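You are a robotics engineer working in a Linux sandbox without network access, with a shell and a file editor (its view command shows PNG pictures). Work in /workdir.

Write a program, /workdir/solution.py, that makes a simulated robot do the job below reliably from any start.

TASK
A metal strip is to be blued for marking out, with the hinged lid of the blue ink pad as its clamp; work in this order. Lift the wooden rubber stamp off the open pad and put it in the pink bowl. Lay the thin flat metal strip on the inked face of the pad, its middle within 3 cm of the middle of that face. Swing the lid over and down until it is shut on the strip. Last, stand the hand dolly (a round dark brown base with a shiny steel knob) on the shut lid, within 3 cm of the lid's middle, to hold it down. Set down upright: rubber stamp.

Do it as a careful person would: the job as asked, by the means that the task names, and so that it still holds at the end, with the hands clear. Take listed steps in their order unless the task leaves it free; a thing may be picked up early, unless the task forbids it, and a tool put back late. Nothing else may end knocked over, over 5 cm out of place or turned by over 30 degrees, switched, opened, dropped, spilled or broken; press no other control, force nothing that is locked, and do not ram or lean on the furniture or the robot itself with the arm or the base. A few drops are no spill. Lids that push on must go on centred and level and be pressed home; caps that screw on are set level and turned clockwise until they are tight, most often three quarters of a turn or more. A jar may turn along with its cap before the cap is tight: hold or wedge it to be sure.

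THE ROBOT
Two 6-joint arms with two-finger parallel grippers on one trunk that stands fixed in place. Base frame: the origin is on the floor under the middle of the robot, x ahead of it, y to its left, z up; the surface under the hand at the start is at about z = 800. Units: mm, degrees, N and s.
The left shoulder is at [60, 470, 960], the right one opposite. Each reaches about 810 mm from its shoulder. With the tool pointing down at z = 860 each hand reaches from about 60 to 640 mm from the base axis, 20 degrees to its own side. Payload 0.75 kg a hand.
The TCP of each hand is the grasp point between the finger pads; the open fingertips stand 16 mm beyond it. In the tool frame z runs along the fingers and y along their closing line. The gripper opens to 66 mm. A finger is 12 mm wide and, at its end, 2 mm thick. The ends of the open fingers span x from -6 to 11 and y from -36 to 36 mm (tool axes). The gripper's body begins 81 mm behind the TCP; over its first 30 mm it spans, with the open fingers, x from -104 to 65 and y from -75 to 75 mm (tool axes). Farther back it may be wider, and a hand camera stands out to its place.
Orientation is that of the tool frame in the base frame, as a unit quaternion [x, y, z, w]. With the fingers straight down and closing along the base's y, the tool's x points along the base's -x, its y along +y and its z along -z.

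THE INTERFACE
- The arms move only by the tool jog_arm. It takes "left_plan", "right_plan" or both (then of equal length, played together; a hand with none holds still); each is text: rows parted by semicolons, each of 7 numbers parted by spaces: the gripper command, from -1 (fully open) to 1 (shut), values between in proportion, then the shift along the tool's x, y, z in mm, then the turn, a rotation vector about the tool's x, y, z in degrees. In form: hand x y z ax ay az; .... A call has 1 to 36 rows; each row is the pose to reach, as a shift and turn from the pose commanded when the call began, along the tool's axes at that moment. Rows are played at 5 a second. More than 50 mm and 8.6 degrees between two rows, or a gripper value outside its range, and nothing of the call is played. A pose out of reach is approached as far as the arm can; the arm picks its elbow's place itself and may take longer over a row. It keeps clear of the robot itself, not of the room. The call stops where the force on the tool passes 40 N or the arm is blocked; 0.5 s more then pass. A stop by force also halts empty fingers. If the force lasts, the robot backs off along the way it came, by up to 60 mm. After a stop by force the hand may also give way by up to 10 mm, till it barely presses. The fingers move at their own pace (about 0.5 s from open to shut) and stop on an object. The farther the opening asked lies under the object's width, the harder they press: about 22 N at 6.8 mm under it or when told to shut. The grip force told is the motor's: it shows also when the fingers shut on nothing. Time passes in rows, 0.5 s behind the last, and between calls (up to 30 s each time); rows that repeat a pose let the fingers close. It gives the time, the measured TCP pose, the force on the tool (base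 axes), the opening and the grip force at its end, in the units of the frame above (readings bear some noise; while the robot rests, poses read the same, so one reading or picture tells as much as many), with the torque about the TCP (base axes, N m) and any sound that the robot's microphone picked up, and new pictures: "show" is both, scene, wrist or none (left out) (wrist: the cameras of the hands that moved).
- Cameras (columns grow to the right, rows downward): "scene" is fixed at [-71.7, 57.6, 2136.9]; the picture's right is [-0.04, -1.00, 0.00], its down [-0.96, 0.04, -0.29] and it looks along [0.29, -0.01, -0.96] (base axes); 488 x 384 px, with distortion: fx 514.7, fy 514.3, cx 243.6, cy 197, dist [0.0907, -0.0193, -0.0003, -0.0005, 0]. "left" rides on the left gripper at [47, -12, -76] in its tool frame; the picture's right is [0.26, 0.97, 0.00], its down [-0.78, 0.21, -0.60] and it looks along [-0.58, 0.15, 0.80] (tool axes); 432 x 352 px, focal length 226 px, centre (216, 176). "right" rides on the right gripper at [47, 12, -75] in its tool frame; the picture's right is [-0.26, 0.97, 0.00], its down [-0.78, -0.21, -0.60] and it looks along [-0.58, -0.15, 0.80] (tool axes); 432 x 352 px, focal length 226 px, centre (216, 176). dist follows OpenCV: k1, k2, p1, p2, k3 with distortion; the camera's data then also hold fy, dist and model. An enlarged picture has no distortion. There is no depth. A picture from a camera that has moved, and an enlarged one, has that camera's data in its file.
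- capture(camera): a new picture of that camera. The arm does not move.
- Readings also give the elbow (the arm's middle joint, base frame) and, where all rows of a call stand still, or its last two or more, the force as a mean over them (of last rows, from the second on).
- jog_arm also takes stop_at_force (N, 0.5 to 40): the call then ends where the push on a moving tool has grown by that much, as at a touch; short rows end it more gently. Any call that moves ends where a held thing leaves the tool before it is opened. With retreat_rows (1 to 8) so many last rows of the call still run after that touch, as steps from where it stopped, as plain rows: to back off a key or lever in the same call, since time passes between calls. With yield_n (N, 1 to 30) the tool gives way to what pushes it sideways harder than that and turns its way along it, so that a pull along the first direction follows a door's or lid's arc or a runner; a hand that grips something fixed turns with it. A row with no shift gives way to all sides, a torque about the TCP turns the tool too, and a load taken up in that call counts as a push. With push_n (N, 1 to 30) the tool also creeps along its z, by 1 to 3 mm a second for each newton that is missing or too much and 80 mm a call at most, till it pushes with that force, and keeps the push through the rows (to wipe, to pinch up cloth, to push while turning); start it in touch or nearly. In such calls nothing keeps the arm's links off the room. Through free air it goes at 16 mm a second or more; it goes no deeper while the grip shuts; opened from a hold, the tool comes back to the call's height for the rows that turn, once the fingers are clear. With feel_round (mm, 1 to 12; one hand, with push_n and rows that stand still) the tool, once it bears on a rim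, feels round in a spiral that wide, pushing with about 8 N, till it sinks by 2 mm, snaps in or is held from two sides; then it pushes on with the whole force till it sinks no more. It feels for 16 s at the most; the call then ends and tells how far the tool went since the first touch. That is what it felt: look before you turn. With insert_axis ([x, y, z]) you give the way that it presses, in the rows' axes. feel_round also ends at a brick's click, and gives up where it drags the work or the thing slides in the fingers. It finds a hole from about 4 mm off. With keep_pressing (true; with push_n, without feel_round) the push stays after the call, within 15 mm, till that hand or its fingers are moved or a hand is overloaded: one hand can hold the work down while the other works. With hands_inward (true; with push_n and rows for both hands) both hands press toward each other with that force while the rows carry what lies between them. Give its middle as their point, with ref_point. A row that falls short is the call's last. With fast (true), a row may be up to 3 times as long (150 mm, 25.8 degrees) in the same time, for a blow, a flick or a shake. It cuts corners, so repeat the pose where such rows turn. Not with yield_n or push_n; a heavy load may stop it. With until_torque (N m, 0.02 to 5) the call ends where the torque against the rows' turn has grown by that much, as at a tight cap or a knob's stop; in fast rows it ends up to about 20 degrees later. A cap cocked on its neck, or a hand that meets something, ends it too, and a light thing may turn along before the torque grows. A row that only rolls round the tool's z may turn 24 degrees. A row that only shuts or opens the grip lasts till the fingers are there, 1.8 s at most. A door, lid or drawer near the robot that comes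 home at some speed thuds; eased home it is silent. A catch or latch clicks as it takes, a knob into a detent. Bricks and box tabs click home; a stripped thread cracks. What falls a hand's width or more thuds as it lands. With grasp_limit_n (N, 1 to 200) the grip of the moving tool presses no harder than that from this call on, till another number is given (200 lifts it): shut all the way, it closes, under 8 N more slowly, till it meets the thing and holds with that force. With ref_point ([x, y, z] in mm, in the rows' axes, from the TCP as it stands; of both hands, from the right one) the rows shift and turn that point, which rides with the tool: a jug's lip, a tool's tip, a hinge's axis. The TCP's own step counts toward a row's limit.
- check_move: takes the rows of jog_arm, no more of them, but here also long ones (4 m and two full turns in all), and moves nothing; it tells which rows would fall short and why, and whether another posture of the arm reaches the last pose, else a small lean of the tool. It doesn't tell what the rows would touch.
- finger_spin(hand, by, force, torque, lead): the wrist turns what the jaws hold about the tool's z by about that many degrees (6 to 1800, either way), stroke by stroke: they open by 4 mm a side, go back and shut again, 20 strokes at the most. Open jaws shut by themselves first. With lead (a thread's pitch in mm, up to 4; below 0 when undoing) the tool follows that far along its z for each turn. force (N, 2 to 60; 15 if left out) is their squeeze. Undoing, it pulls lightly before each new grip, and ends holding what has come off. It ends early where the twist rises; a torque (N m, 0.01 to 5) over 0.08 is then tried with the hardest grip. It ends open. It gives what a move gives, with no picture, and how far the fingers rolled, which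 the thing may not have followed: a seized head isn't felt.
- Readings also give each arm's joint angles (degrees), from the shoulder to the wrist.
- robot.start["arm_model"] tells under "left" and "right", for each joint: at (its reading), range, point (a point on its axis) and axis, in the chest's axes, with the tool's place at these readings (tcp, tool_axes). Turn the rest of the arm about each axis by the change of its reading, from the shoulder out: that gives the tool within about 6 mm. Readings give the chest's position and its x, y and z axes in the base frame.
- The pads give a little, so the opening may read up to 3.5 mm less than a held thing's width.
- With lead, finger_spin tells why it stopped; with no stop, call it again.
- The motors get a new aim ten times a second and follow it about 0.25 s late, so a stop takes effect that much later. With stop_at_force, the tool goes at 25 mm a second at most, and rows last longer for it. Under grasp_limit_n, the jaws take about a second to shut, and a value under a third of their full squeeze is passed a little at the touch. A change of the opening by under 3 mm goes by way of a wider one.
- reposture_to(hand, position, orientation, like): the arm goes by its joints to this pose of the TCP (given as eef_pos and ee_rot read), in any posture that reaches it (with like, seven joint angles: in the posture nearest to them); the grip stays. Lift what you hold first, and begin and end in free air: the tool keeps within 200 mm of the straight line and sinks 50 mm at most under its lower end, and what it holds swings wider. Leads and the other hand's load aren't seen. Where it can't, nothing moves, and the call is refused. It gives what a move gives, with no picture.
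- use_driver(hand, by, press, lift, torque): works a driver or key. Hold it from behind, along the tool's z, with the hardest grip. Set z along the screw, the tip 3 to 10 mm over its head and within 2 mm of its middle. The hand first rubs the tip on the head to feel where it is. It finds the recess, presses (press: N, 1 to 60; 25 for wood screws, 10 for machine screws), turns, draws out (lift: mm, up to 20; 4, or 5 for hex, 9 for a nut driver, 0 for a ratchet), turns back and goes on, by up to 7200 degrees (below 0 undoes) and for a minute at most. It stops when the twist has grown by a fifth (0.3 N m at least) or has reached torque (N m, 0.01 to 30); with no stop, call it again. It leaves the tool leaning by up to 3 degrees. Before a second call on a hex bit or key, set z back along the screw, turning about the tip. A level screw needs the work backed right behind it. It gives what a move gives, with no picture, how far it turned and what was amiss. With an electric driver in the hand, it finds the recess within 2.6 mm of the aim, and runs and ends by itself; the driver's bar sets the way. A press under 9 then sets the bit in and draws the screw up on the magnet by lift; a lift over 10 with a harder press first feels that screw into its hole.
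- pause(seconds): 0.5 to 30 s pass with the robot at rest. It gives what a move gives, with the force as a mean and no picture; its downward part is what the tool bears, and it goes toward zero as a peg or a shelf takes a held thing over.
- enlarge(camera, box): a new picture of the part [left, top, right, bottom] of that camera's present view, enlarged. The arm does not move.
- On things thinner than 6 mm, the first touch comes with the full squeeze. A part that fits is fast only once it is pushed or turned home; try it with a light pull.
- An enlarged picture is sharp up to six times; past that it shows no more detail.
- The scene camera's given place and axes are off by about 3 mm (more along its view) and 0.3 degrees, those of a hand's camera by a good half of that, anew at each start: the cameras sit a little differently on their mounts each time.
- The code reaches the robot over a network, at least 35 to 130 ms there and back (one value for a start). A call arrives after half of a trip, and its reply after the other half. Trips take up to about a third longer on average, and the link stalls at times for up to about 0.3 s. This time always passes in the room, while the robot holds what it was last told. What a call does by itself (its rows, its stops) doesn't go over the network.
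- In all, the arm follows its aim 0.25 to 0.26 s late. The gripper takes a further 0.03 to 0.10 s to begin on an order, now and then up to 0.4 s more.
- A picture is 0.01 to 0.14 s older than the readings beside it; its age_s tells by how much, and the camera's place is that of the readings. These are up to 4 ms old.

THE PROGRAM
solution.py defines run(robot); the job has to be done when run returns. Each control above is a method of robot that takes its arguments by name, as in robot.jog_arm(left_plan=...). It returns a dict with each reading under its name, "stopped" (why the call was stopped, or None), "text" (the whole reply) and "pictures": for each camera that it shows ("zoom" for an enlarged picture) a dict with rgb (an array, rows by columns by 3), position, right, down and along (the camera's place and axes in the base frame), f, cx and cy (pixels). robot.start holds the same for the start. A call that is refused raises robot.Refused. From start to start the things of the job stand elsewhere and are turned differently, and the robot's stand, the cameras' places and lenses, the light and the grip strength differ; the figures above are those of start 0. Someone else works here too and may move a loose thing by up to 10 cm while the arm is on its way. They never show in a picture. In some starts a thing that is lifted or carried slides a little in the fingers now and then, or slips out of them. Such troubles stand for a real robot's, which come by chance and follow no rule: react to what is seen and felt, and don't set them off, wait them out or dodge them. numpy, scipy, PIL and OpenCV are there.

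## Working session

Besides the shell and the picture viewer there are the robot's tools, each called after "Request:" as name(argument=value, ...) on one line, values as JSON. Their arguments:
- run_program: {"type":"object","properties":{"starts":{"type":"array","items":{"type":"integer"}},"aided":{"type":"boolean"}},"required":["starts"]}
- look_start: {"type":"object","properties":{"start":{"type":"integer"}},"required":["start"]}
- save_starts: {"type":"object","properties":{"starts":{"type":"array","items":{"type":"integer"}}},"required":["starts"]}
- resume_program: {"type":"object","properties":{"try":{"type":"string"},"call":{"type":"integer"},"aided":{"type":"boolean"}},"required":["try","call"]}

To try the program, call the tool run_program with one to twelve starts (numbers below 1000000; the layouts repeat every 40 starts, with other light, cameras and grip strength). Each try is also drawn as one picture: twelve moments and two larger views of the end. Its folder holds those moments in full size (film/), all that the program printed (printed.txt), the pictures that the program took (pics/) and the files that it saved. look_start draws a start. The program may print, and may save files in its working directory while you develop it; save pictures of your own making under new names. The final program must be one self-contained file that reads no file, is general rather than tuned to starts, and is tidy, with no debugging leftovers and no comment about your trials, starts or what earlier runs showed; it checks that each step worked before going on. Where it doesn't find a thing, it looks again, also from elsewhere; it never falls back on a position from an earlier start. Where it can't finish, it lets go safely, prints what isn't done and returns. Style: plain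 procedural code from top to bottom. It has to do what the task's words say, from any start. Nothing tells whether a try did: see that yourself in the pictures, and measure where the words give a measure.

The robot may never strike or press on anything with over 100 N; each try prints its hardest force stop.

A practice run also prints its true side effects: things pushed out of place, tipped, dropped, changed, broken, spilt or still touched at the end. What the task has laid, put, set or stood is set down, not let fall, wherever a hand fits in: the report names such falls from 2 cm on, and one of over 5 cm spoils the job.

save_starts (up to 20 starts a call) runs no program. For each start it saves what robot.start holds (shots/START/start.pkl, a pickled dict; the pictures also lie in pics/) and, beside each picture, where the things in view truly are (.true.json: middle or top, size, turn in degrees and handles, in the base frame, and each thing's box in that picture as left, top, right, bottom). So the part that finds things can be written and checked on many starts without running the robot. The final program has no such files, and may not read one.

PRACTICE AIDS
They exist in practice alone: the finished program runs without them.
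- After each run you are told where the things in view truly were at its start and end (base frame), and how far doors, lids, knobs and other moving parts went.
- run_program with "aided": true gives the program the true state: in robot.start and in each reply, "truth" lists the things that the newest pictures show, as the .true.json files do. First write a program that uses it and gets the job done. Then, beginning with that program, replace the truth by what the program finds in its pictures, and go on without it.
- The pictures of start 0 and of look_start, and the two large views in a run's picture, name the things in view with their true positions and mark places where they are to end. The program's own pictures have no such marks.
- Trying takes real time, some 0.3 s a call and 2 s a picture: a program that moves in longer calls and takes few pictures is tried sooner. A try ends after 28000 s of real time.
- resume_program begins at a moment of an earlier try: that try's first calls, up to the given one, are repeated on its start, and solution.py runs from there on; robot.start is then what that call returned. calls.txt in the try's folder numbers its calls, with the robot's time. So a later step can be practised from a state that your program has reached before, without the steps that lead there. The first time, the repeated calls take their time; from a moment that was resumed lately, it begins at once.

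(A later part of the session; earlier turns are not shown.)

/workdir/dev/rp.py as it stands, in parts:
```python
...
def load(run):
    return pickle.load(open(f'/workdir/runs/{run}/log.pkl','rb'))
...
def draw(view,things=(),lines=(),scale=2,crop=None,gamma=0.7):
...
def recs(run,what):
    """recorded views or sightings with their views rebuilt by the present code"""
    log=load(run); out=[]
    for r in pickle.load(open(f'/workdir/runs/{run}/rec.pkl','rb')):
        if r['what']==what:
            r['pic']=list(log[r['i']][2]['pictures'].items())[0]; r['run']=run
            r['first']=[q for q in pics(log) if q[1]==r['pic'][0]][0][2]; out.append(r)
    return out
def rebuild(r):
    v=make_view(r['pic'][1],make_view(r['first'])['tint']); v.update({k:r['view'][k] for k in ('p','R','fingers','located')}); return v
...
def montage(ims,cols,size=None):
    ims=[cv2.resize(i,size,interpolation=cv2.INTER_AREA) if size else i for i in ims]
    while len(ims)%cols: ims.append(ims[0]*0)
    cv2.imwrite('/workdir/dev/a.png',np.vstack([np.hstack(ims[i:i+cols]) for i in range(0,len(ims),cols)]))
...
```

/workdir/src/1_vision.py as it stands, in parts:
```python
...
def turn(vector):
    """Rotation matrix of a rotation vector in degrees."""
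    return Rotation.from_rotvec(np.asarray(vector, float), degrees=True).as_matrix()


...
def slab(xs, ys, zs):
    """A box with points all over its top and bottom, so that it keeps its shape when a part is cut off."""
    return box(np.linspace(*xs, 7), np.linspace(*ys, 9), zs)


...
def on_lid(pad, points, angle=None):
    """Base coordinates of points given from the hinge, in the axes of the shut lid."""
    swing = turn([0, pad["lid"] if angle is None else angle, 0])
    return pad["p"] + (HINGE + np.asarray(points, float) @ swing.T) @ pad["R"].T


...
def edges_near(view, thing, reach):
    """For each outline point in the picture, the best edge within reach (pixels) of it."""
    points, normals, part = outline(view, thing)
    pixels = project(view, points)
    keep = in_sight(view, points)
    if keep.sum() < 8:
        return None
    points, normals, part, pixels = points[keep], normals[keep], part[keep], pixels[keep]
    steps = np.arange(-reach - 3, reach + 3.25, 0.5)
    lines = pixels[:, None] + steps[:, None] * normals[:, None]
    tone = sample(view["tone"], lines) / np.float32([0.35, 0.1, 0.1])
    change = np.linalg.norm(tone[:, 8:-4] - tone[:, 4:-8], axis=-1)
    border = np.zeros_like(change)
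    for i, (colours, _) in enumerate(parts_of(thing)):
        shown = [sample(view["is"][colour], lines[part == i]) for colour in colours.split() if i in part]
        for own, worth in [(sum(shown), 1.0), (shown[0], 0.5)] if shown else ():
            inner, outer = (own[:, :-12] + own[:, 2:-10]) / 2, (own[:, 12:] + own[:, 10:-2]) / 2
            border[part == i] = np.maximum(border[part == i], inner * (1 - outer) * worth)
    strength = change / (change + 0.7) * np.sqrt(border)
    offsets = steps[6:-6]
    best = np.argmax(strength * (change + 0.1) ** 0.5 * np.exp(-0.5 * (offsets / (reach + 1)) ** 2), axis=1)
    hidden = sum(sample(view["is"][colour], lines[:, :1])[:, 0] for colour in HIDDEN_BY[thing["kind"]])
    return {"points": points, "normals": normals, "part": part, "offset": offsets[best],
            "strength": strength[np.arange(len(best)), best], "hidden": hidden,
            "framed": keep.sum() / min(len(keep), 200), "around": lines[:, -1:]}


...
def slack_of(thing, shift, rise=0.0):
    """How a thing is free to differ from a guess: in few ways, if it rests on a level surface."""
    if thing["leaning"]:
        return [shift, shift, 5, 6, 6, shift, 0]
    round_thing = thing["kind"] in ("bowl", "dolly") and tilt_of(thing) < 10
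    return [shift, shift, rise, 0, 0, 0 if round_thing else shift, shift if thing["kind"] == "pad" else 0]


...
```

```bash
cd /workdir && grep -v "scene \(dolly\|bowl\)\|^   move.* 1 from\|locate\|hold" runs/045_start246/debug.txt | sed -n '/STEP stamp 2/,$p' | cut -c1-170 | head -120
```

```text
STEP stamp 2 clock 38.1
pick stamp left 50.9 z [  6.7  -1.8 -99.8] 28.0 54.0 [400.  40. 800.]
  sight stamp [0.7 0.2 0.6] [0.  0.  0.2] 0.82
  sight stamp [-1.3 -0.3  0.6] [-0.   0.2 -0.3] 0.77
  miss [-0.5  0.6  1.8]
  width 28.1 19.9
   move stamp 2 from [532. 144. 821.] to [532. 144. 841.] miss [ 0.5 -0.2  2.2] [-0.2 -0.2  0. ] bottom 
   move stamp 13 from [532. 144. 843.] to [400.  40. 882.] miss [0.3 0.5 1.1] [ 0.  -0.1  0.1] bottom [98, 118, 125, 128, 127, 127, 122, 121, 108, 71, 56, 59, 59]
  hang 14 86.2 0.71 28.1 [([422.0, 37.0, 875.0], -96.0, 86)]
  hang 8 85.8 0.71 28.4 [([422.0, 37.0, 875.0], -96.0, 86)]
  hang 5 44.2 0.88 28.1 [([416.0, 38.0, 860.0], -96.0, 45)]
  hang 3 4.4 0.83 27.4 [([401.0, 40.0, 854.0], -95.0, 2)]
   move stamp 4 from [400.  40. 881.] to [402.  42. 923.] miss [-0.6  0.3  2.2] [-0.  -0.1 -0. ] bottom [21, 21, 59, 60]
   move stamp 2 from [402.  42. 925.] to [402.  42. 871.] miss [ 1.1  0.4 -2.3] [-0.1  0.  -0.1] bottom 
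  touch True [ 1.8 -1.1  2.1] tilt 0.6
  scene pad [632.9 142.5 800. ] 3.0 123.52 0.92
  scene stamp [399.2  40.5 800. ] -8.9 0.0 0.99
  scene strip [620.9 284.5 800. ] 0.2 0.0 1.0
STEP stamp 3 clock 123.1
pick stamp right 32.0 z [ 29.3  44.1 -84.8] 28.0 54.0 [593.2 -76.7 804. ]
  sight stamp [ 0.4 -0.1 -0.1] [-0.  -0.  -2.9] 0.85
  sight stamp [-0.4 -0.2 -1. ] [0.  0.  1.1] 0.83
  miss [ 1.4  0.2 -0.4]
  width 28.1 19.8
   move stamp 2 from [398.  39. 868.] to [395.  35. 886.] miss [ 1.4  0.7 -2.2] [-0.4  0.4 -0.1] bottom 
!! stopped 79 stopped in row 20 (right hand): the held thing left the tool; the commanded pose is now the measured one
   move stamp 17 from [397.  36. 884.] to [592. -78. 933.] miss [-24.   14.9  -8.6] [0.1 0.3 1.9] bottom [22, 22, 22, 22, 22, 22, 22, 70, 70, 70, 74, 74, 74, 74, 58, 64, 
  LOST
  scene pad [632.9 142.5 800. ] 3.0 123.53 0.92
  scene stamp [565.2 -78.7 818.5] -15.5 0.0 0.98 [ 96.6 -26.    0. ]
  scene strip [620.9 284.5 800. ] 0.1 0.0 1.0
STEP stamp 4 clock 152.9
pick stamp right 221.1 z [ 68.1 -13.7 -71.9] 28.0 42.0 [360. -40. 800.]
  sight stamp [ 1.   0.2 -2.3] [ 0.8 -2.4 -0.1] 0.99
  sight stamp [-1.6 -0.4  0.2] [ 0.   0.  -0.8] 0.66
  sight stamp [ 0.2 -0.9 -5.2] [-0. -0. -3.] 0.6
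!! stopped 109 stopped in row 1 (right hand): the force on the tool passed its limit at 40 N (the readings are from after the stop); the commanded pose is now the measure
  scene pad [632.9 142.5 800. ] 2.9 123.49 0.92
  scene stamp [561.2 -84.1 818.5] -16.1 0.0 0.97 [ 93.6 -35.3   0. ]
  scene strip [620.9 284.5 800. ] 0.1 0.0 1.0
STEP stamp 5 clock 204.1
pick stamp right 277.2 z [ 62.9 -13.3 -76.6] 28.0 42.0 [360. -40. 800.]
  sight stamp [-0.3  1.3 -0.1] [-0.9  0.2 -0. ] 0.88
  sight stamp [-0.3  0.4  0.6] [ 2.3  3.9 -0.4] 0.76
  sight stamp [-0.8  0.6  0.9] [ 2.4  5.  -0.6] 0.76
  miss [-0.3 -0.2 -0.9]
  width 28.4 20.2
   move stamp 2 from [ 614. -104.  824.] to [ 599. -101.  855.] miss [-0.5 -4.3 -1.3] [-0.7  0.1 -0.4] bottom 
   move stamp 18 from [ 599. -105.  853.] to [360. -40. 882.] miss [ 0.6 -1.4  0.5] [-0.2  0.1  0.2] bottom [107, 107, 116, 116, 116, 121, 122, 122, 122, 116, 113, 46, 48
  hang 14 125.7 0.83 28.4 [([342.0, -40.0, 889.0], -93.0, 125)]
  hang 8 125.5 0.83 28.4 [([342.0, -40.0, 890.0], -93.0, 125)]
  hang 5 125.8 0.84 28.8 [([341.0, -39.0, 890.0], -93.0, 125)]
  hang 3 124.7 0.84 28.8 [([341.0, -40.0, 891.0], -93.0, 124)]
  hang 2 10.5 0.38 27.7 [([363.0, -48.0, 848.0], -95.0, 21)]
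  hang 1 10.7 0.39 27.7 [([363.0, -48.0, 849.0], -95.0, 21)]
   move stamp 7 from [358. -42. 888.] to [367. -41. 935.] miss [ 2.5  1.2 -5.2] [ 0.1 -0.1 -0.4] bottom [22, 21, 21, 21, 21, 59, 60]
   move stamp 2 from [369. -39. 930.] to [367. -41. 883.] miss [ 0.1 -0.4 -0.1] [ 0.  -0.   0.4] bottom 
  touch True [ 0.  -0.3  4.4] tilt 0.4
  scene pad [632.8 142.5 800. ] 3.0 123.55 0.92
  scene stamp [368.6 -54.8 800. ] 24.2 0.0 0.99
  scene strip [620.9 284.5 800. ] 0.2 0.0 1.0
STEP stamp 6 clock 285.6
pick stamp right 32.4 z [ 31.6  42.5 -84.8] 28.0 54.0 [590.6 -83.9 804. ]
  sight stamp [-0.6 -1.2 -0. ] [ 0.   0.  -0.8] 0.88
  sight stamp [ 0.3  0.2 -0.7] [0.  0.  0.5] 0.82
  miss [ 0.7 -0.4 -0.5]
  width 26.6 19.7
   move stamp 2 from [368. -56. 865.] to [365. -61. 884.] miss [-0.5 -2.  -3.2] [-0.  -0.2 -0.2] bottom 
   move stamp 17 from [365. -63. 880.] to [591. -83. 930.] miss [-0.8  2.5  2.1] [0.1 0.4 0.2] bottom [22, 22, 22, 22, 22, 22, 22, 74, 74, 74, 73, 73, 73, 69, 65, 63, 64]
SCENE stamp  sight bowl [0.3 0.2 0.5] [-0. -0. -0.] 0.89
HAND  stamp  sight bowl [-0.4 -0.3 -1. ] [ 0.  0. -0.] 0.82
   move stamp 2 from [590. -80. 933.] to [ 351. -474. 1068.] miss [-2.2  0.3 -7. ] [1.2 0.1 0.3] bottom 
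  scene pad [632.9 142.5 800. ] 3.0 123.55 0.92
  scene strip [620.9 284.4 800. ] 0.2 0.0 1.0
   move stamp 33 from [ 349. -473. 1061.] to [590. -83. 934.] miss [ 0.1 -0.3 -2.2] [-0.1  0.   0.1] bottom [194, 194, 190, 186, 182, 178, 174, 170, 166, 161, 157, 153, 1
SCENE stamp  sight bowl [0.2 0.2 0.6] [-0. -0. -0.] 0.83
HAND  stamp  sight bowl [-0.1 -0.4 -1.2] [ 0.  0. -0.] 0.81
  sight bowl [-0.1 -0.4 -1.2] [ 0.  0. -0.] 0.81
   move stamp 2 from [590. -84. 932.] to [594. -83. 874.] miss [ 1.  -0.3  0.8] [-0.2 -0.1 -0. ] bottom 
  touch True [1.1 0.1 1.5] tilt 0.7
  scene pad [632.9 142.4 800. ] 3.0 123.55 0.92
  scene stamp [577. -98. 804.] 30.2 0.0 1.0
  scene strip [620.9 284.4 800. ] 0.3 0.0 1.0
STEP strip 1 clock 335.0
pick strip left 37.8 z [  0.3 -46.9 -88.3] 16.0 42.0 [632.9 142.4 813. ]
  sight strip [-0.1  1.   0.9] [ 0.  -0.  -0.1] 1.0
  sight strip [-0.  -0.3 -0.3] [0. 0. 0.] 1.0
  miss [ 0.7  0.9 -0.1]
  width 15.1 17.8
   move strip 2 from [623. 288. 822.] to [623. 293. 841.] miss [ 0.9 -0.9  7.5] [-0.4 -0.2  0.3] bottom 
   move strip 11 from [624. 292. 849.] to [630. 145. 870.] miss [-4.9  3.8 -7.4] [ 0.2  0.9 -0.4] bottom [26, 26, 22, 26, 26, 30, 30, 29, 29, 47, 48]
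SCENE strip  sight pad [ 0.2  0.1 -0.2] [ 0. -0.  0.] 0.88 123.55 123.48
HAND  strip  sight pad [-0.3 -0.2 -1.3] [ 0.  -0.   0.5] 0.95 123.55 128.26
!! stopped 221 stopped in row 1 (left hand): the held thing left the tool; the commanded pose is now the measured one
   move strip 2 from [625. 148. 863.] to [ 340.  474. 1061.] miss [ 285.8 -326.8 -198.3] [  0.2   0.  -49.9] bottom 
  scene pad [633.  142.7 800. ] 3.0 123.39 0.87
  scene stamp [577.  -97.9 804. ] 30.5 0.0 1.0
  LOST
  scene pad [632.9 142.5 800. ] 2.9 123.53 0.92
  scene stamp [577. -98. 804.] 30.3 0.0 1.0
  scene strip [624.  144.1 813. ] 57.0 0.0 1.0
STEP strip 2 clock 369.9
pick strip left 35.8 z [ 39.4 -25.6 -88.3] 16.0 42.0 [632.9 142.5 813. ]
  sight strip [-2.1  1.1  2.5] [-0.  -0.  -0.2] 1.0
  sight strip [-0.2  0.6 -0. ] [ 0.  0. -0.] 1.0
  miss [ 1.  -1.1  0.4]
  width 15.1 19.9
   move strip 2 from [617. 148. 833.] to [613. 150. 852.] miss [-0.  -0.6  1.6] [-0.  0.  0.] bottom 
   move strip 5 from [613. 148. 853.] to [629. 151. 866.] miss [-0.3 -0.6  1.7] [-0.1 -0.2 -0.2] bottom [35, 35, 29, 47, 48]
SCENE strip  sight pad [ 6.5  5.2 -0.2] [ 0.  -0.  -2.8] 0.86 123.53 125.07
HAND  strip  sight pad [ 6.2  5.2 -1.3] [ 0.  -0.  -2.8] 0.97 123.53 129.49
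  sight pad [ 6.2  5.2 -1.3] [ 0.  -0.  -2.8] 0.97 123.53 129.49
   move strip 2 from [629. 150. 868.] to [633. 157. 839.] miss [ 2.1 -0.9 -1.4] [0.1 0.2 0.2] bottom 
  touch True [ 3.2 -0.9  2.1] tilt 0.4
  scene pad [637.8 152.3 800. ] -0.5 126.02 0.92
  scene stamp [577. -98. 804.] 30.5 0.0 1.0
  scene strip [640.  150.2 813. ] 39.4 0.0 1.0
STEP lid 1 clock 404.0
lid hook_path left 101.4 z [ 52.6 -45.4 -71.9] x [-27.4 -89.1  36.2] 53.6 ([640.0, 153.0, 806.0], -90.0, 0, 127.0)
  sight pad [-0.3  0.5 -1.4] [ 0.   0.  -0.2] 0.94 126.02 131.7
```

```bash
cd /workdir && grep -h "^SCENE\|^HAND" runs/045_*/debug.txt | cut -c1-90 | paste - - | awk '{$1=$1};1' | sed 's/sight [a-z]* //g' | sort | cut -c1-150
```

```text
SCENE dolly [ 0. 0.1 -0.1] [0. 0. 0.1] 0.91 12.63 13.19 HAND dolly [-1.5 -0.1 -0.3] [-0. 0. 0.4] 0.77 12.63 2.03
SCENE dolly [ 0.1 -0.7 -0. ] [-0. -0. -0.2] 0.83 27.04 24.89 HAND dolly [ 2.8 -2.1 -0.8] [-0. -0. -0.2] 0.89 27.04 0.0
SCENE dolly [ 0.2 0.5 -0. ] [-0. 0. 0.6] 0.54 0.0 0.41 HAND dolly [ 0.7 -1.7 -0.3] [-0. -0. 0.1] 0.84 0.0 0.15
SCENE dolly [ 0.2 0.6 -0. ] [0. 0. 0.6] 0.57 0.0 0.0 HAND dolly [ 0.6 -1.8 -0.3] [-0. 0. 0.3] 0.87 0.0 0.43
SCENE dolly [ 0.4 -0.1 -0.1] [0. 0. 0.1] 0.91 15.2 14.06 HAND dolly [-1.8 -0.6 -0.7] [-0. 0. 1.6] 0.79 15.2 3.88
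SCENE dolly [-0. -0.7 -0.1] [-0. 0. 0.1] 0.93 0.0 0.14 HAND dolly [-1.3 -0.7 -0.1] [ 0. 0. -0.4] 0.33 0.0 0.0
SCENE dolly [-0.1 -1.5 -0.1] [-0. 0. -0.1] 0.91 0.0 0.76 HAND dolly [-1.2 -1.7 -0.1] [-0. 0. -0.4] 0.31 0.0 0.01
SCENE dolly [-0.2 0.1 -0.2] [-0. 0. -0.] 0.93 0.0 0.0 HAND dolly [ 0.4 0.8 -0.3] [-0. 0. -0.9] 0.48 0.0 0.0
SCENE dolly [-0.2 0.2 -0.2] [-0. 0. -0.4] 0.95 0.0 0.0 HAND dolly [-0.6 0.5 -0. ] [ 0. -0. -0.2] 0.47 0.0 0.25
SCENE dolly [-0.2 0.4 -0.3] [-0. 0. -0.7] 0.93 0.0 0.0 HAND dolly [ 1.3 0.6 -0.8] [-0. 0. 0.2] 0.83 0.0 0.0
SCENE stamp [ 0.1 -0. -0.2] [-0. -0. 0.] 0.95 HAND stamp [-0.4 -1. -1.7] [-0. -0. 0.] 0.81
SCENE stamp [ 0.1 -0. -0.2] [-0. -0. 0.] 0.95 HAND stamp [-0.5 -1.2 -1.6] [-0. -0. 0.] 0.8
SCENE stamp [-0. 0.2 0.3] [ 0. -0. -0.] 0.69 HAND stamp [-0.3 -0.2 -1. ] [ 0. -0. 0.] 0.81
SCENE stamp [-0.1 -0. 0.5] [ 0. -0. -0.] 0.7 HAND stamp [-0.2 -0.1 -0.9] [-0. 0. 0.] 0.81
SCENE stamp [0.2 0.2 0.6] [-0. -0. -0.] 0.83 HAND stamp [-0.1 -0.4 -1.2] [ 0. 0. -0.] 0.81
SCENE stamp [0.2 0.7 1.5] [-0. -0. 0.] 0.94 HAND stamp [-0.7 -1.3 0. ] [ 0. 0. -0.] 0.82
SCENE stamp [0.3 0.2 0.5] [-0. -0. -0.] 0.89 HAND stamp [-0.4 -0.3 -1. ] [ 0. 0. -0.] 0.82
SCENE stamp [0.3 0.7 1.5] [-0. -0. 0.] 0.93 HAND stamp [-0.7 -1.2 -0. ] [-0. 0. 0.] 0.8
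SCENE stamp [0.5 0.2 0.5] [ 0. -0. -0.] 0.87 HAND stamp [ 0.2 0.6 -0.8] [-0. -0. 0.] 0.76
SCENE stamp [0.5 0.2 0.5] [-0. -0. 0.] 0.85 HAND stamp [-0.7 0.7 -0.6] [-0. -0. 0.] 0.81
SCENE stamp [0.5 0.2 0.5] [-0. -0. 0.] 0.87 HAND stamp [ 0.4 0.6 -0.8] [ 0. -0. -0.] 0.8
SCENE stamp [0.6 0.2 0.4] [-0. -0. 0.] 0.86 HAND stamp [-0.8 -0.1 0. ] [-0. -0. 0.] 0.82
SCENE strip [ 0. 0.2 -0.1] [ 0. -0. -0.] 0.83 120.55 120.4 HAND strip [ 0.2 0.8 -1.5] [0. 0. 0.3] 0.91 120.55 123.45
SCENE strip [ 0. 0.5 -0.1] [ 0. 0. -0.1] 0.85 120.93 120.9 HAND strip [-0.2 -0.1 -1.1] [ 0. -0. 0.1] 0.95 120.93 122.44
SCENE strip [ 0. 0.5 -0.2] [-0. 0. 0.1] 0.91 120.21 120.12 HAND strip [ 0.3 0.1 -1.8] [-0. 0. 0.4] 0.86 120.21 127.36
SCENE strip [ 0.1 0. -0.2] [ 0. 0. -0.] 0.93 120.73 120.65 HAND strip [-0.1 -0. -1.3] [0. 0. 0.5] 0.89 120.73 125.07
SCENE strip [ 0.1 0.1 -0.2] [ 0. 0. -0.1] 0.92 120.7 120.55 HAND strip [-0.3 0.4 -1.1] [0. 0. 0.4] 0.88 120.7 124.69
SCENE strip [ 0.1 0.4 -0.1] [ 0. -0. -0.] 0.84 120.96 120.96 HAND strip [-0.2 0.1 -1.1] [ 0. -0. 0.2] 0.96 120.96 122.48
SCENE strip [ 0.2 0.1 -0.2] [ 0. -0. 0.] 0.88 123.55 123.48 HAND strip [-0.3 -0.2 -1.3] [ 0. -0. 0.5] 0.95 123.55 128.26
SCENE strip [ 6.5 5.2 -0.2] [ 0. -0. -2.8] 0.86 123.53 125.07 HAND strip [ 6.2 5.2 -1.3] [ 0. -0. -2.8] 0.97 123.53 129.49
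SCENE strip [-0. 0.2 -0.1] [ 0. 0. -0.] 0.85 120.57 120.46 HAND strip [ 0.4 1. -1.8] [-0. 0. 0.3] 0.9 120.57 123.32
SCENE strip [-0. 0.8 -0.2] [ 0. 0. -0.1] 0.86 120.5 120.5 HAND strip [-0. 0.1 -1. ] [0. 0. 0.] 0.87 120.5 125.04
SCENE strip [-0.1 0.1 -0.1] [-0. 0. -0.] 0.85 120.53 120.55 HAND strip [ 0.1 0.3 -1.3] [ 0. -0. 0.1] 0.98 120.53 122.93
SCENE strip [-0.2 0.5 -0.2] [-0. 0. 0.] 0.91 120.17 120.26 HAND strip [ 0.2 -0.2 -1.9] [-0. 0. 0.1] 0.88 120.17 126.53
```

```bash
cd /workdir && grep -v "scene \(dolly\|bowl\|stamp\)" runs/045_start246/debug.txt | sed -n '/STEP lid 1/,$p' | cut -c1-190 | head -64
```

```text
STEP lid 1 clock 404.0
lid hook_path left 101.4 z [ 52.6 -45.4 -71.9] x [-27.4 -89.1  36.2] 53.6 ([640.0, 153.0, 806.0], -90.0, 0, 127.0)
  locate left 522 [ 0.5  0.7 -0.1] [-0.5  5.4  2.8] [-3.1  1.2  3.6]
  locate left 369 [0.3 0.1 0.3] [1.  7.7 3.3] [-3.4  1.5  3.1]
  sight pad [-0.3  0.5 -1.4] [ 0.   0.  -0.2] 0.94 126.02 131.7
  locate left 130 [-0.   0.1 -0.1] [1.  8.  3.2] [-3.5  1.4  2.9]
  sight pad [ 0.4 -0.5 -1.3] [-0.   0.   0.4] 0.94 131.7 132.03
  end True False [ 0.5  3.7 -1.5] ([640.0, 152.0, 806.0], -91.0, 0, 169.1)
  scene pad [637.6 151.8 800. ] -0.6 170.0 0.89
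  scene strip [640.3 149.7 813. ] 38.9 0.0 1.0
STEP lid 2 clock 433.0
  scene pad [638.  151.9 800. ] -0.7 149.68 0.87
  scene strip [640.4 149.7 813. ] 38.8 0.0 1.0
STEP lid 3 clock 433.0
lid hook_path left 170.5 z [ 56.2 -48.6 -66.9] x [-32.1 -87.4  36.5] 49.6 ([640.0, 152.0, 806.0], -91.0, 0, 169.1)
  locate left 540 [-0.1 -0.1 -0.1] [-0.4  5.5  2.9] [-3.1  1.1  3.6]
  locate left 295 [ 0.1  0.1 -0.1] [1.7 9.  3.3] [-3.5  1.5  3.2]
  sight pad [-0.4  0.7 -0.9] [0. 0. 0.] 0.89 149.68 170.0
  scene pad [637.5 151.8 800. ] -0.7 170.0 0.89
  scene strip [640.3 149.7 813. ] 39.1 0.0 1.0
STEP lid 4 clock 450.3
  scene pad [637.6 151.8 800. ] -0.7 170.0 0.89
  scene strip [640.3 149.7 813. ] 39.0 0.0 1.0
STEP lid 5 clock 450.3
  scene pad [637.9 151.8 800. ] -0.7 149.89 0.88
  scene strip [640.3 149.7 813. ] 39.0 0.0 1.0
STEP lid 6 clock 450.3
lid hook_path left 171.0 z [ 56.2 -48.6 -66.9] x [-32.1 -87.4  36.5] 49.7 ([640.0, 152.0, 806.0], -91.0, 0, 169.1)
  locate left 547 [-0.  -0.2 -0.1] [-0.3  5.4  2.6] [-3.1  1.1  3.6]
  locate left 300 [0.  0.1 0.2] [1.8 8.9 3.5] [-3.5  1.4  3.1]
  sight pad [-0.1  0.9 -1.5] [ 0.  0. -0.] 0.87 149.89 170.0
  scene pad [637.6 151.8 800. ] -0.7 170.0 0.89
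  scene strip [640.3 149.7 813. ] 39.0 0.0 1.0
STEP lid 7 clock 469.7
  scene pad [637.9 151.8 800. ] -0.7 149.9 0.88
  scene strip [640.3 149.7 813. ] 39.0 0.0 1.0
STEP lid 8 clock 469.7
lid hook_path left 171.1 z [ 56.2 -48.6 -66.9] x [-32.1 -87.4  36.5] 49.6 ([640.0, 152.0, 806.0], -91.0, 0, 169.1)
  locate left 538 [-0.   0.  -0.1] [-0.3  5.5  2.7] [-3.1  1.1  3.6]
  locate left 305 [-0.2  0.2  0.2] [1.5 9.  3.5] [-3.5  1.4  3.1]
  sight pad [-0.2  0.6 -1.3] [0. 0. 0.] 0.87 149.9 170.0
  scene pad [637.6 151.8 800. ] -0.7 170.0 0.89
  scene strip [640.3 149.7 813. ] 38.9 0.0 1.0
STEP lid 9 clock 487.0
  scene pad [638.  151.9 800. ] -0.7 149.57 0.88
  scene strip [640.4 149.7 813. ] 38.7 0.0 1.0
STEP lid 10 clock 487.0
lid hook_path left 170.2 z [ 56.2 -48.6 -66.9] x [-32.1 -87.4  36.5] 49.7 ([640.0, 152.0, 806.0], -91.0, 0, 169.1)
  locate left 544 [ 0.1 -0.2 -0.1] [-0.4  5.4  2.8] [-3.2  1.1  3.6]
  locate left 288 [-0.1  0.1  0. ] [1.5 9.  3.4] [-3.5  1.4  3.2]
  sight pad [-0.2  0.7 -1.6] [ 0.  0. -0.] 0.87 149.57 170.0
  scene pad [638.  151.9 800. ] -0.7 149.61 0.88
  scene strip [640.4 149.7 813. ] 38.8 0.0 1.0
STEP lid 11 clock 504.3
lid hook_path left 170.3 z [ 56.2 -48.6 -66.9] x [-32.1 -87.4  36.5] 49.7 ([640.0, 152.0, 806.0], -91.0, 0, 169.1)
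  locate left 549 [-0.  -0.  -0.1] [-0.6  5.5  2.7] [-3.2  1.1  3.5]
  locate left 292 [0.  0.2 0.1] [1.5 9.1 3.4] [-3.5  1.4  3.1]
  sight pad [-0.   0.7 -1.6] [ 0.   0.  -0.1] 0.87 149.61 170.0
  scene pad [637.8 151.8 800. ] -0.7 150.45 0.88
  scene strip [640.3 149.7 813. ] 39.0 0.0 1.0
STEP lid 12 clock 519.8
lid hook_path left 172.4 z [ 56.2 -48.6 -66.9] x [-32.1 -87.4  36.5] 49.7 ([640.0, 152.0, 806.0], -91.0, 0, 169.1)
  locate left 543 [ 0.3 -0.1 -0. ] [-0.3  5.5  2.7] [-3.2  1.1  3.6]
  locate left 292 [-0.   0.   0.2] [1.7 9.  3.5] [-3.5  1.4  3.2]
```

View /workdir/runs/045_start246/film.png

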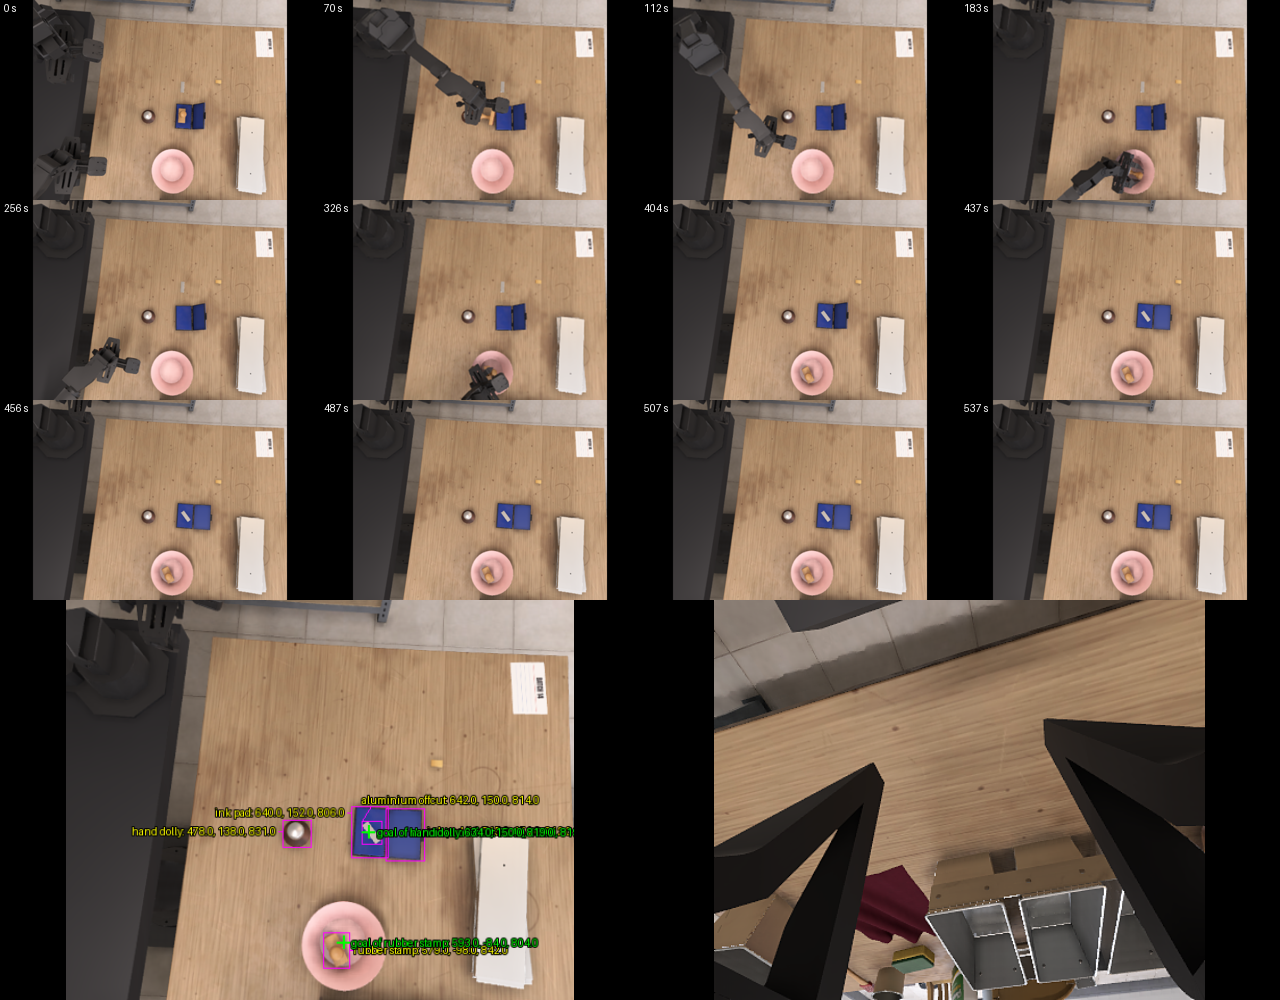

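```bash
cd /workdir && cat > dev/lb.py <<'E'
exec(open('dev/rp.py').read())
import os
R=[]
for d in sorted(glob.glob('runs/045_*')+glob.glob('runs/039_*')+glob.glob('runs/02[78]_*')):
    run=os.path.basename(d)
    if run=='045_start246': continue
    for r in recs(run,'sight'):
        if r['thing']['kind']=='pad' and r['seen'] and r['pic'][0]!='zoom' and r['view']['located'] and 119<r['thing']['lid']<122 : R.append(r)
pickle.dump(R,open('dev/lb.pkl','wb'))
print(len(R)); print(np.round([r['seen']['lid']-r['thing']['lid'] for r in R],1))
ims=[]
for r in sorted(R,key=lambda r:r['thing']['lid']-r['seen']['lid'])[:12:2]:
    v=rebuild(r); t=fit(v,dict(r['thing'],lid=120.6),[8,8,0,0,0,8,0])
    ims.append(draw(v,[t],scale=3,crop=(on_lid(t,[-20,0,0]),560,420),gamma=0.6))
montage(ims,3)
E
python dev/lb.py
```

```text
64
[ 9.   0.3  0.9  1.8  1.4  8.3  5.3  0.4  6.7  0.9  1.4  4.  -0.1  1.   3.9 -0.   4.5  0.8  1.6  7.1  0.9  0.2  8.6  0.2  1.6  5.1  0.2  0.5  3.9  0.6  1.2  7.   0.3  1.1  6.3  3.3  6.9  0.4  1.3
 -0.8  1.5  1.5  1.5  0.8  4.3  4.   4.   1.2 -1.1  6.4  7.2  7.2  0.3  0.7  2.7  2.9  2.9 -0.1  0.7  2.4  4.5  4.5  0.5 -0.3]
```

View /workdir/dev/a.png

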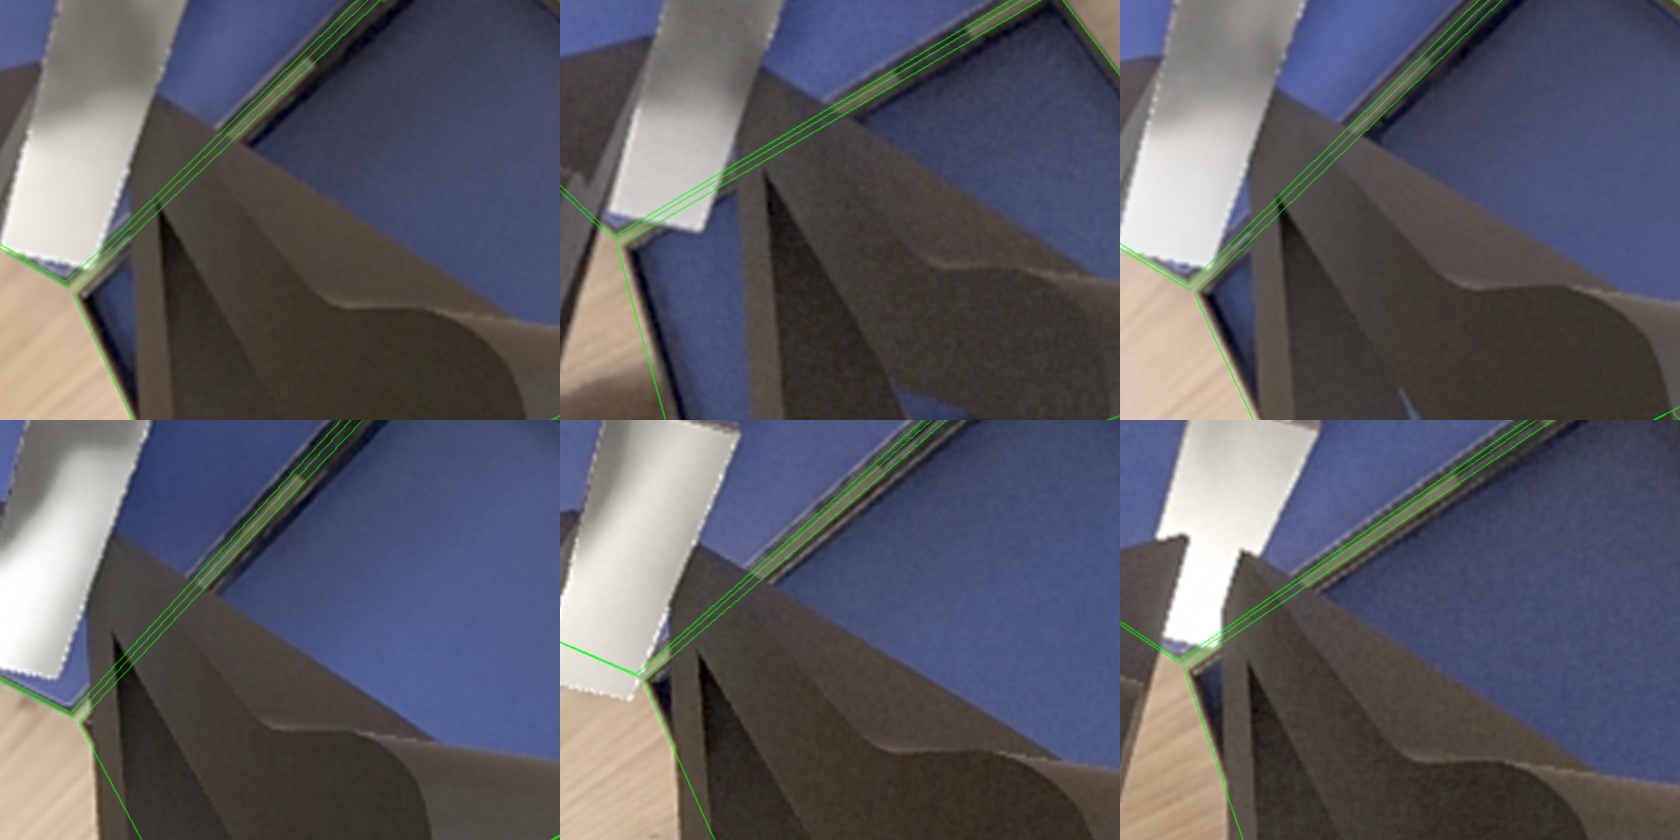

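```bash
cd /workdir && cat > dev/lb2.py <<'E'
exec(open('dev/rp.py').read())
R=[r for r in recs('045_start246','sight') if r['thing']['kind']=='pad' and r['seen'] and r['pic'][0]!='zoom' and 125<r['thing']['lid']<133][-2:]
R+=[r for r in recs('045_start242','sight') if r['thing']['kind']=='pad' and r['seen'] and r['pic'][0]!='zoom' and 119<r['thing']['lid']<128][-2:]
ims=[]
for r,true in zip(R,(127,127,121.3,121.3)):
    v=rebuild(r); t=fit(v,dict(r['thing'],lid=true),[8,8,0,0,0,8,0]); print(r['run'],r['thing']['lid'],r['seen']['lid'],t['match'],r['seen']['match'],t['p']-r['thing']['p'],v['R'][:,2])
    e=edges_near(v,t,4)
    loc=((e['points']-t['p'])@t['R']-HINGE)@turn([0,true,0])
    for name,m in (('base',e['part']<2),('lidtop',(e['part']==2)&(loc[:,0]<-72.9)),('side+',(e['part']==2)&(loc[:,0]>-72.9)&(loc[:,1]>54)),('side-',(e['part']==2)&(loc[:,0]>-72.9)&(loc[:,1]<-54)),('tab',e['part']==3)):
        m=m&(e['strength']>0.4)
        if m.any(): print('   ',name,m.sum(),'offset mm',round(float(np.median(e['offset'][m]*np.linalg.norm(e['points'][m]-v['p'],axis=1)/226)),2),'z',np.unique(loc[m,2].round())[:3] if name!='base' else '')
    ims.append(draw(v,[t],scale=3,crop=(on_lid(t,[-30,0,0]),800,500),gamma=0.6))
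montage(ims,2)
E
python dev/lb2.py
```

```text
045_start246 126.01679093811154 131.70022825554358 0.9304389953613281 0.9378291964530945 [-0.3  1.  -0. ] [ 0.4  0.2 -0.9]
    base 118 offset mm -0.43 z 
    lidtop 20 offset mm -0.38 z [2. 8.]
    side+ 14 offset mm -2.08 z [0.]
    side- 15 offset mm -1.33 z [0.]
    tab 8 offset mm -1.12 z [5. 8.]
045_start246 131.70022825554358 132.02740783635988 0.8037958154081474 0.9364854811718301 [ 0.1 -0.1 -0. ] [ 0.5  0.1 -0.9]
    base 53 offset mm -0.28 z 
    lidtop 32 offset mm -0.41 z [8.]
    side+ 10 offset mm -1.92 z [0.]
    side- 14 offset mm -1.33 z [0.]
    tab 18 offset mm 0.0 z [5. 7. 8.]
045_start242 121.57894730458128 122.40779801555624 0.808649546045422 0.809890182314004 [-0.2 -1.  -0. ] [ 0.2  1.  -0.2]
    base 74 offset mm 0.0 z 
    lidtop 15 offset mm 0.0 z [5. 8.]
    side+ 14 offset mm -0.47 z [0.]
    tab 9 offset mm -1.08 z [5. 8.]
045_start242 122.40779801555624 122.24012609254669 0.8264488782045046 0.8219281354026338 [0.6 1.8 0. ] [ 0.2  1.  -0.2]
    base 21 offset mm -0.64 z 
    lidtop 22 offset mm 0.17 z [0. 2. 4.]
    side+ 17 offset mm -0.7 z [0.]
    side- 17 offset mm 0.0 z [8.]
    tab 9 offset mm 0.0 z [5. 8.]
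```

View /workdir/dev/a.png

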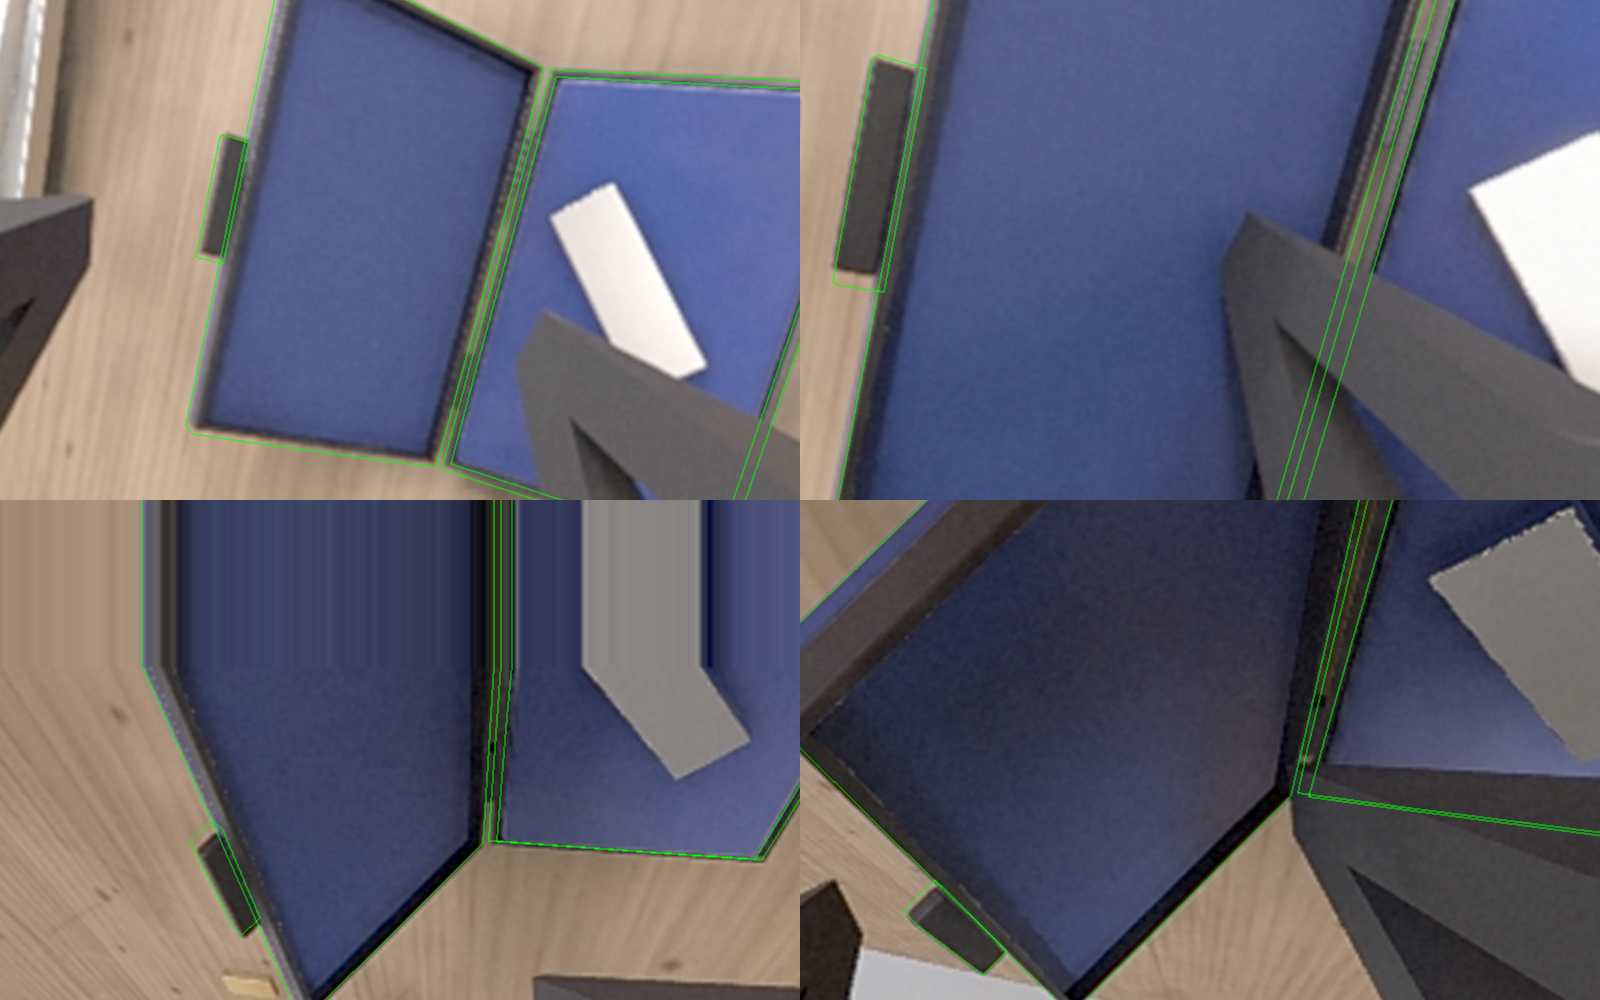

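```bash
cd /workdir && python - <<'E'
import json,glob
f=sorted(glob.glob('shots/*/pics/*scene.true.json')+glob.glob('shots/*/*scene.true.json'))[0]
T=json.load(open(f)); T=T['things'] if isinstance(T,dict) and 'things' in T else T
for t in T:
    if 'pad' in t['name']: print(t)
E
cat > dev/lb3.py <<'E'
exec(open('dev/rp.py').read())
R=pickle.load(open('dev/lb.pkl','rb'))
V=[(rebuild(r),r['thing']) for r in R]
def setgeo(q):
    hw,z0,L,tw,bw,bl,fw,fl=q
    LID[0]=slab((-L,-1),(-hw,hw),(z0,LID_THICK)); LID[1]=box((-79,-L),(-tw,tw),(LID_THICK-3,LID_THICK))
    SHAPES['pad'][1]=('dark',slab((-bl,bl),(-bw,bw),(0,11))); SHAPES['pad'][0]=('blue',slab((-fl,fl),(-fw,fw),(11,13)))
def report(q):
    setgeo(q); acc={}
    d=[];dz=[];mt=[]
    for v,t0 in V:
        t=fit(v,dict(t0,lid=120.9),[8,8,0,0,0,8,0]); e=edges_near(v,t,4)
        b=(e['points']-t['p'])@t['R']; loc=(b-HINGE)@turn([0,120.9,0]); off=e['offset']*np.linalg.norm(e['points']-v['p'],axis=1)/226
        L=q[2]; P=e['part']; side=np.abs(loc[:,1])>q[0]-0.1; top=loc[:,0]<-L+0.1; bs=np.abs(b[:,1])>q[4]-0.1
        for name,m in (('face',P==0),('bside top',(P==1)&bs&(b[:,2]>10)),('bside foot',(P==1)&bs&(b[:,2]<1)),('bfront top',(P==1)&~bs&(b[:,2]>10)&(b[:,0]<0)),('bfront foot',(P==1)&~bs&(b[:,2]<1)&(b[:,0]<0)),('ltop in',(P==2)&top&~side&(loc[:,2]<q[1]+.1)),('ltop out',(P==2)&top&~side&(loc[:,2]>7.9)),('lside in',(P==2)&side&~top&(loc[:,2]<q[1]+.1)),('lside out',(P==2)&side&~top&(loc[:,2]>7.9)),('tab end',(P==3)&(loc[:,0]<-78.9)&(np.abs(loc[:,1])<q[3]-.1)),('tab side',(P==3)&(np.abs(loc[:,1])>q[3]-.1))):
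            m=m&(e['strength']>0.4); acc.setdefault(name,[]).extend(off[m])
        s=fit(v,dict(t0,lid=120.9),slack_of(t0,8,1.5)); d.append(s['lid']-120.9); dz.append(s['p'][2]-800); mt.append(s['match'])
    print(q,'lid bias',np.round([np.mean(d),np.std(d),np.min(d),np.max(d)],1),'dz',round(np.mean(dz),2),'match',round(np.mean(mt),3))
    print('   ',', '.join(f'{k} {np.mean(np.clip(a,-2.5,2.5)):.2f} ({len(a)})' for k,a in acc.items() if len(a)))
for q in eval(sys.argv[1]): report(q)
E
python dev/lb3.py "[(55,0,73,14,55,36,52.5,33.5),(54,0,73,13,55,36,52.5,33.5),(55,2,73,13,55,36,52.5,33.5),(53.5,1,73,13,54.5,36,52.5,33.5)]"
```

```text
{'name': 'ink pad', 'centre': [400.0, 107.0, 806.0], 'size': [110.0, 72.0, 13.0], 'yaw': -90.0, 'tilt': 0, 'foot_top_z': [800.0, 813.0], 'box': [201, 160, 242, 187]}
{'name': 'ink pad lid', 'centre': [461.0, 107.0, 841.0], 'moves': 'turns', 'axis': [0.0, 1.0, 0.0], 'pivot': [437.0, 107.0, 811.0], 'now': 120.6, 'shut_open': [0.0, 170.0], 'box': [200, 135, 240, 161]}
(55, 0, 73, 14, 55, 36, 52.5, 33.5) lid bias [ 2.3  1.9 -0.9  7. ] dz -1.24 match 0.883
    face -0.12 (3441), bside top -0.36 (794), bside foot -0.92 (54), bfront top -1.04 (925), bfront foot -1.42 (224), ltop in -1.29 (57), ltop out -0.06 (652), lside in -0.74 (1165), lside out -0.10 (179), tab end -0.85 (216), tab side -0.68 (88)
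(54, 0, 73, 13, 55, 36, 52.5, 33.5) lid bias [ 0.4  1.1 -1.8  6. ] dz -1.03 match 0.887
    face -0.11 (3475), bside top -0.51 (817), bside foot -1.24 (38), bfront top -1.06 (954), bfront foot -1.62 (228), ltop in -1.10 (58), ltop out -0.03 (668), lside in -0.26 (1132), lside out -0.03 (219), tab end -0.80 (213), tab side -0.59 (95)
(55, 2, 73, 13, 55, 36, 52.5, 33.5) lid bias [ 0.5  1.  -1.9  4.5] dz -1.17 match 0.864
    face -0.14 (3468), bside top -0.48 (806), bside foot -0.98 (55), bfront top -1.23 (920), bfront foot -1.62 (202), ltop in -0.83 (63), ltop out 0.02 (675), lside in -0.24 (1140), lside out -0.14 (200), tab end -0.71 (210), tab side -0.25 (94)
(53.5, 1, 73, 13, 54.5, 36, 52.5, 33.5) lid bias [-1.3  2.3 -6.8  5.7] dz -0.82 match 0.872
    face -0.16 (3523), bside top -0.19 (758), bside foot -0.72 (34), bfront top -1.25 (950), bfront foot -1.60 (206), ltop in -0.89 (51), ltop out -0.01 (671), lside in 0.28 (1113), lside out 0.13 (231), tab end -0.75 (210), tab side -0.36 (93)
```

```bash
cd /workdir && python dev/lb3.py "[(54,0,73,13,54.5,35,52.5,33.5),(54,0,73,13,54,35,52,33),(54,0,72.5,13,54.5,35,52.5,33),(54,0.5,73,13,54,35,52.5,33.5)]"
```

```text
(54, 0, 73, 13, 54.5, 35, 52.5, 33.5) lid bias [ 0.6  1.1 -1.6  5.3] dz -0.85 match 0.879
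    face -0.13 (3522), bside top -0.06 (751), bside foot -0.95 (55), bfront top -0.14 (883), bfront foot -1.25 (336), ltop in -1.14 (58), ltop out 0.04 (668), lside in -0.34 (1129), lside out 0.01 (222), tab end -0.68 (213), tab side -0.47 (95)
(54, 0, 73, 13, 54, 35, 52, 33) lid bias [ 1.3  1.3 -1.1  5.3] dz -0.08 match 0.878
    face 0.22 (3527), bside top 0.15 (741), bside foot -0.42 (61), bfront top -0.25 (855), bfront foot -1.50 (332), ltop in -1.16 (61), ltop out 0.02 (671), lside in -0.48 (1145), lside out 0.03 (224), tab end -0.72 (213), tab side -0.34 (94)
(54, 0, 72.5, 13, 54.5, 35, 52.5, 33) lid bias [ 1.   1.  -1.   4.6] dz -0.12 match 0.879
    face 0.16 (3489), bside top -0.06 (754), bside foot -1.15 (49), bfront top -0.18 (908), bfront foot -1.55 (284), ltop in -0.66 (63), ltop out 0.18 (669), lside in -0.42 (1128), lside out 0.01 (222), tab end -0.84 (213), tab side -0.48 (97)
(54, 0.5, 73, 13, 54, 35, 52.5, 33.5) lid bias [ 0.1  1.  -2.3  2.7] dz -0.76 match 0.87
    face -0.15 (3465), bside top 0.33 (699), bside foot -0.00 (61), bfront top -0.18 (852), bfront foot -1.27 (344), ltop in -1.03 (65), ltop out 0.06 (676), lside in -0.18 (1120), lside out 0.03 (228), tab end -0.66 (213), tab side -0.35 (93)
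```

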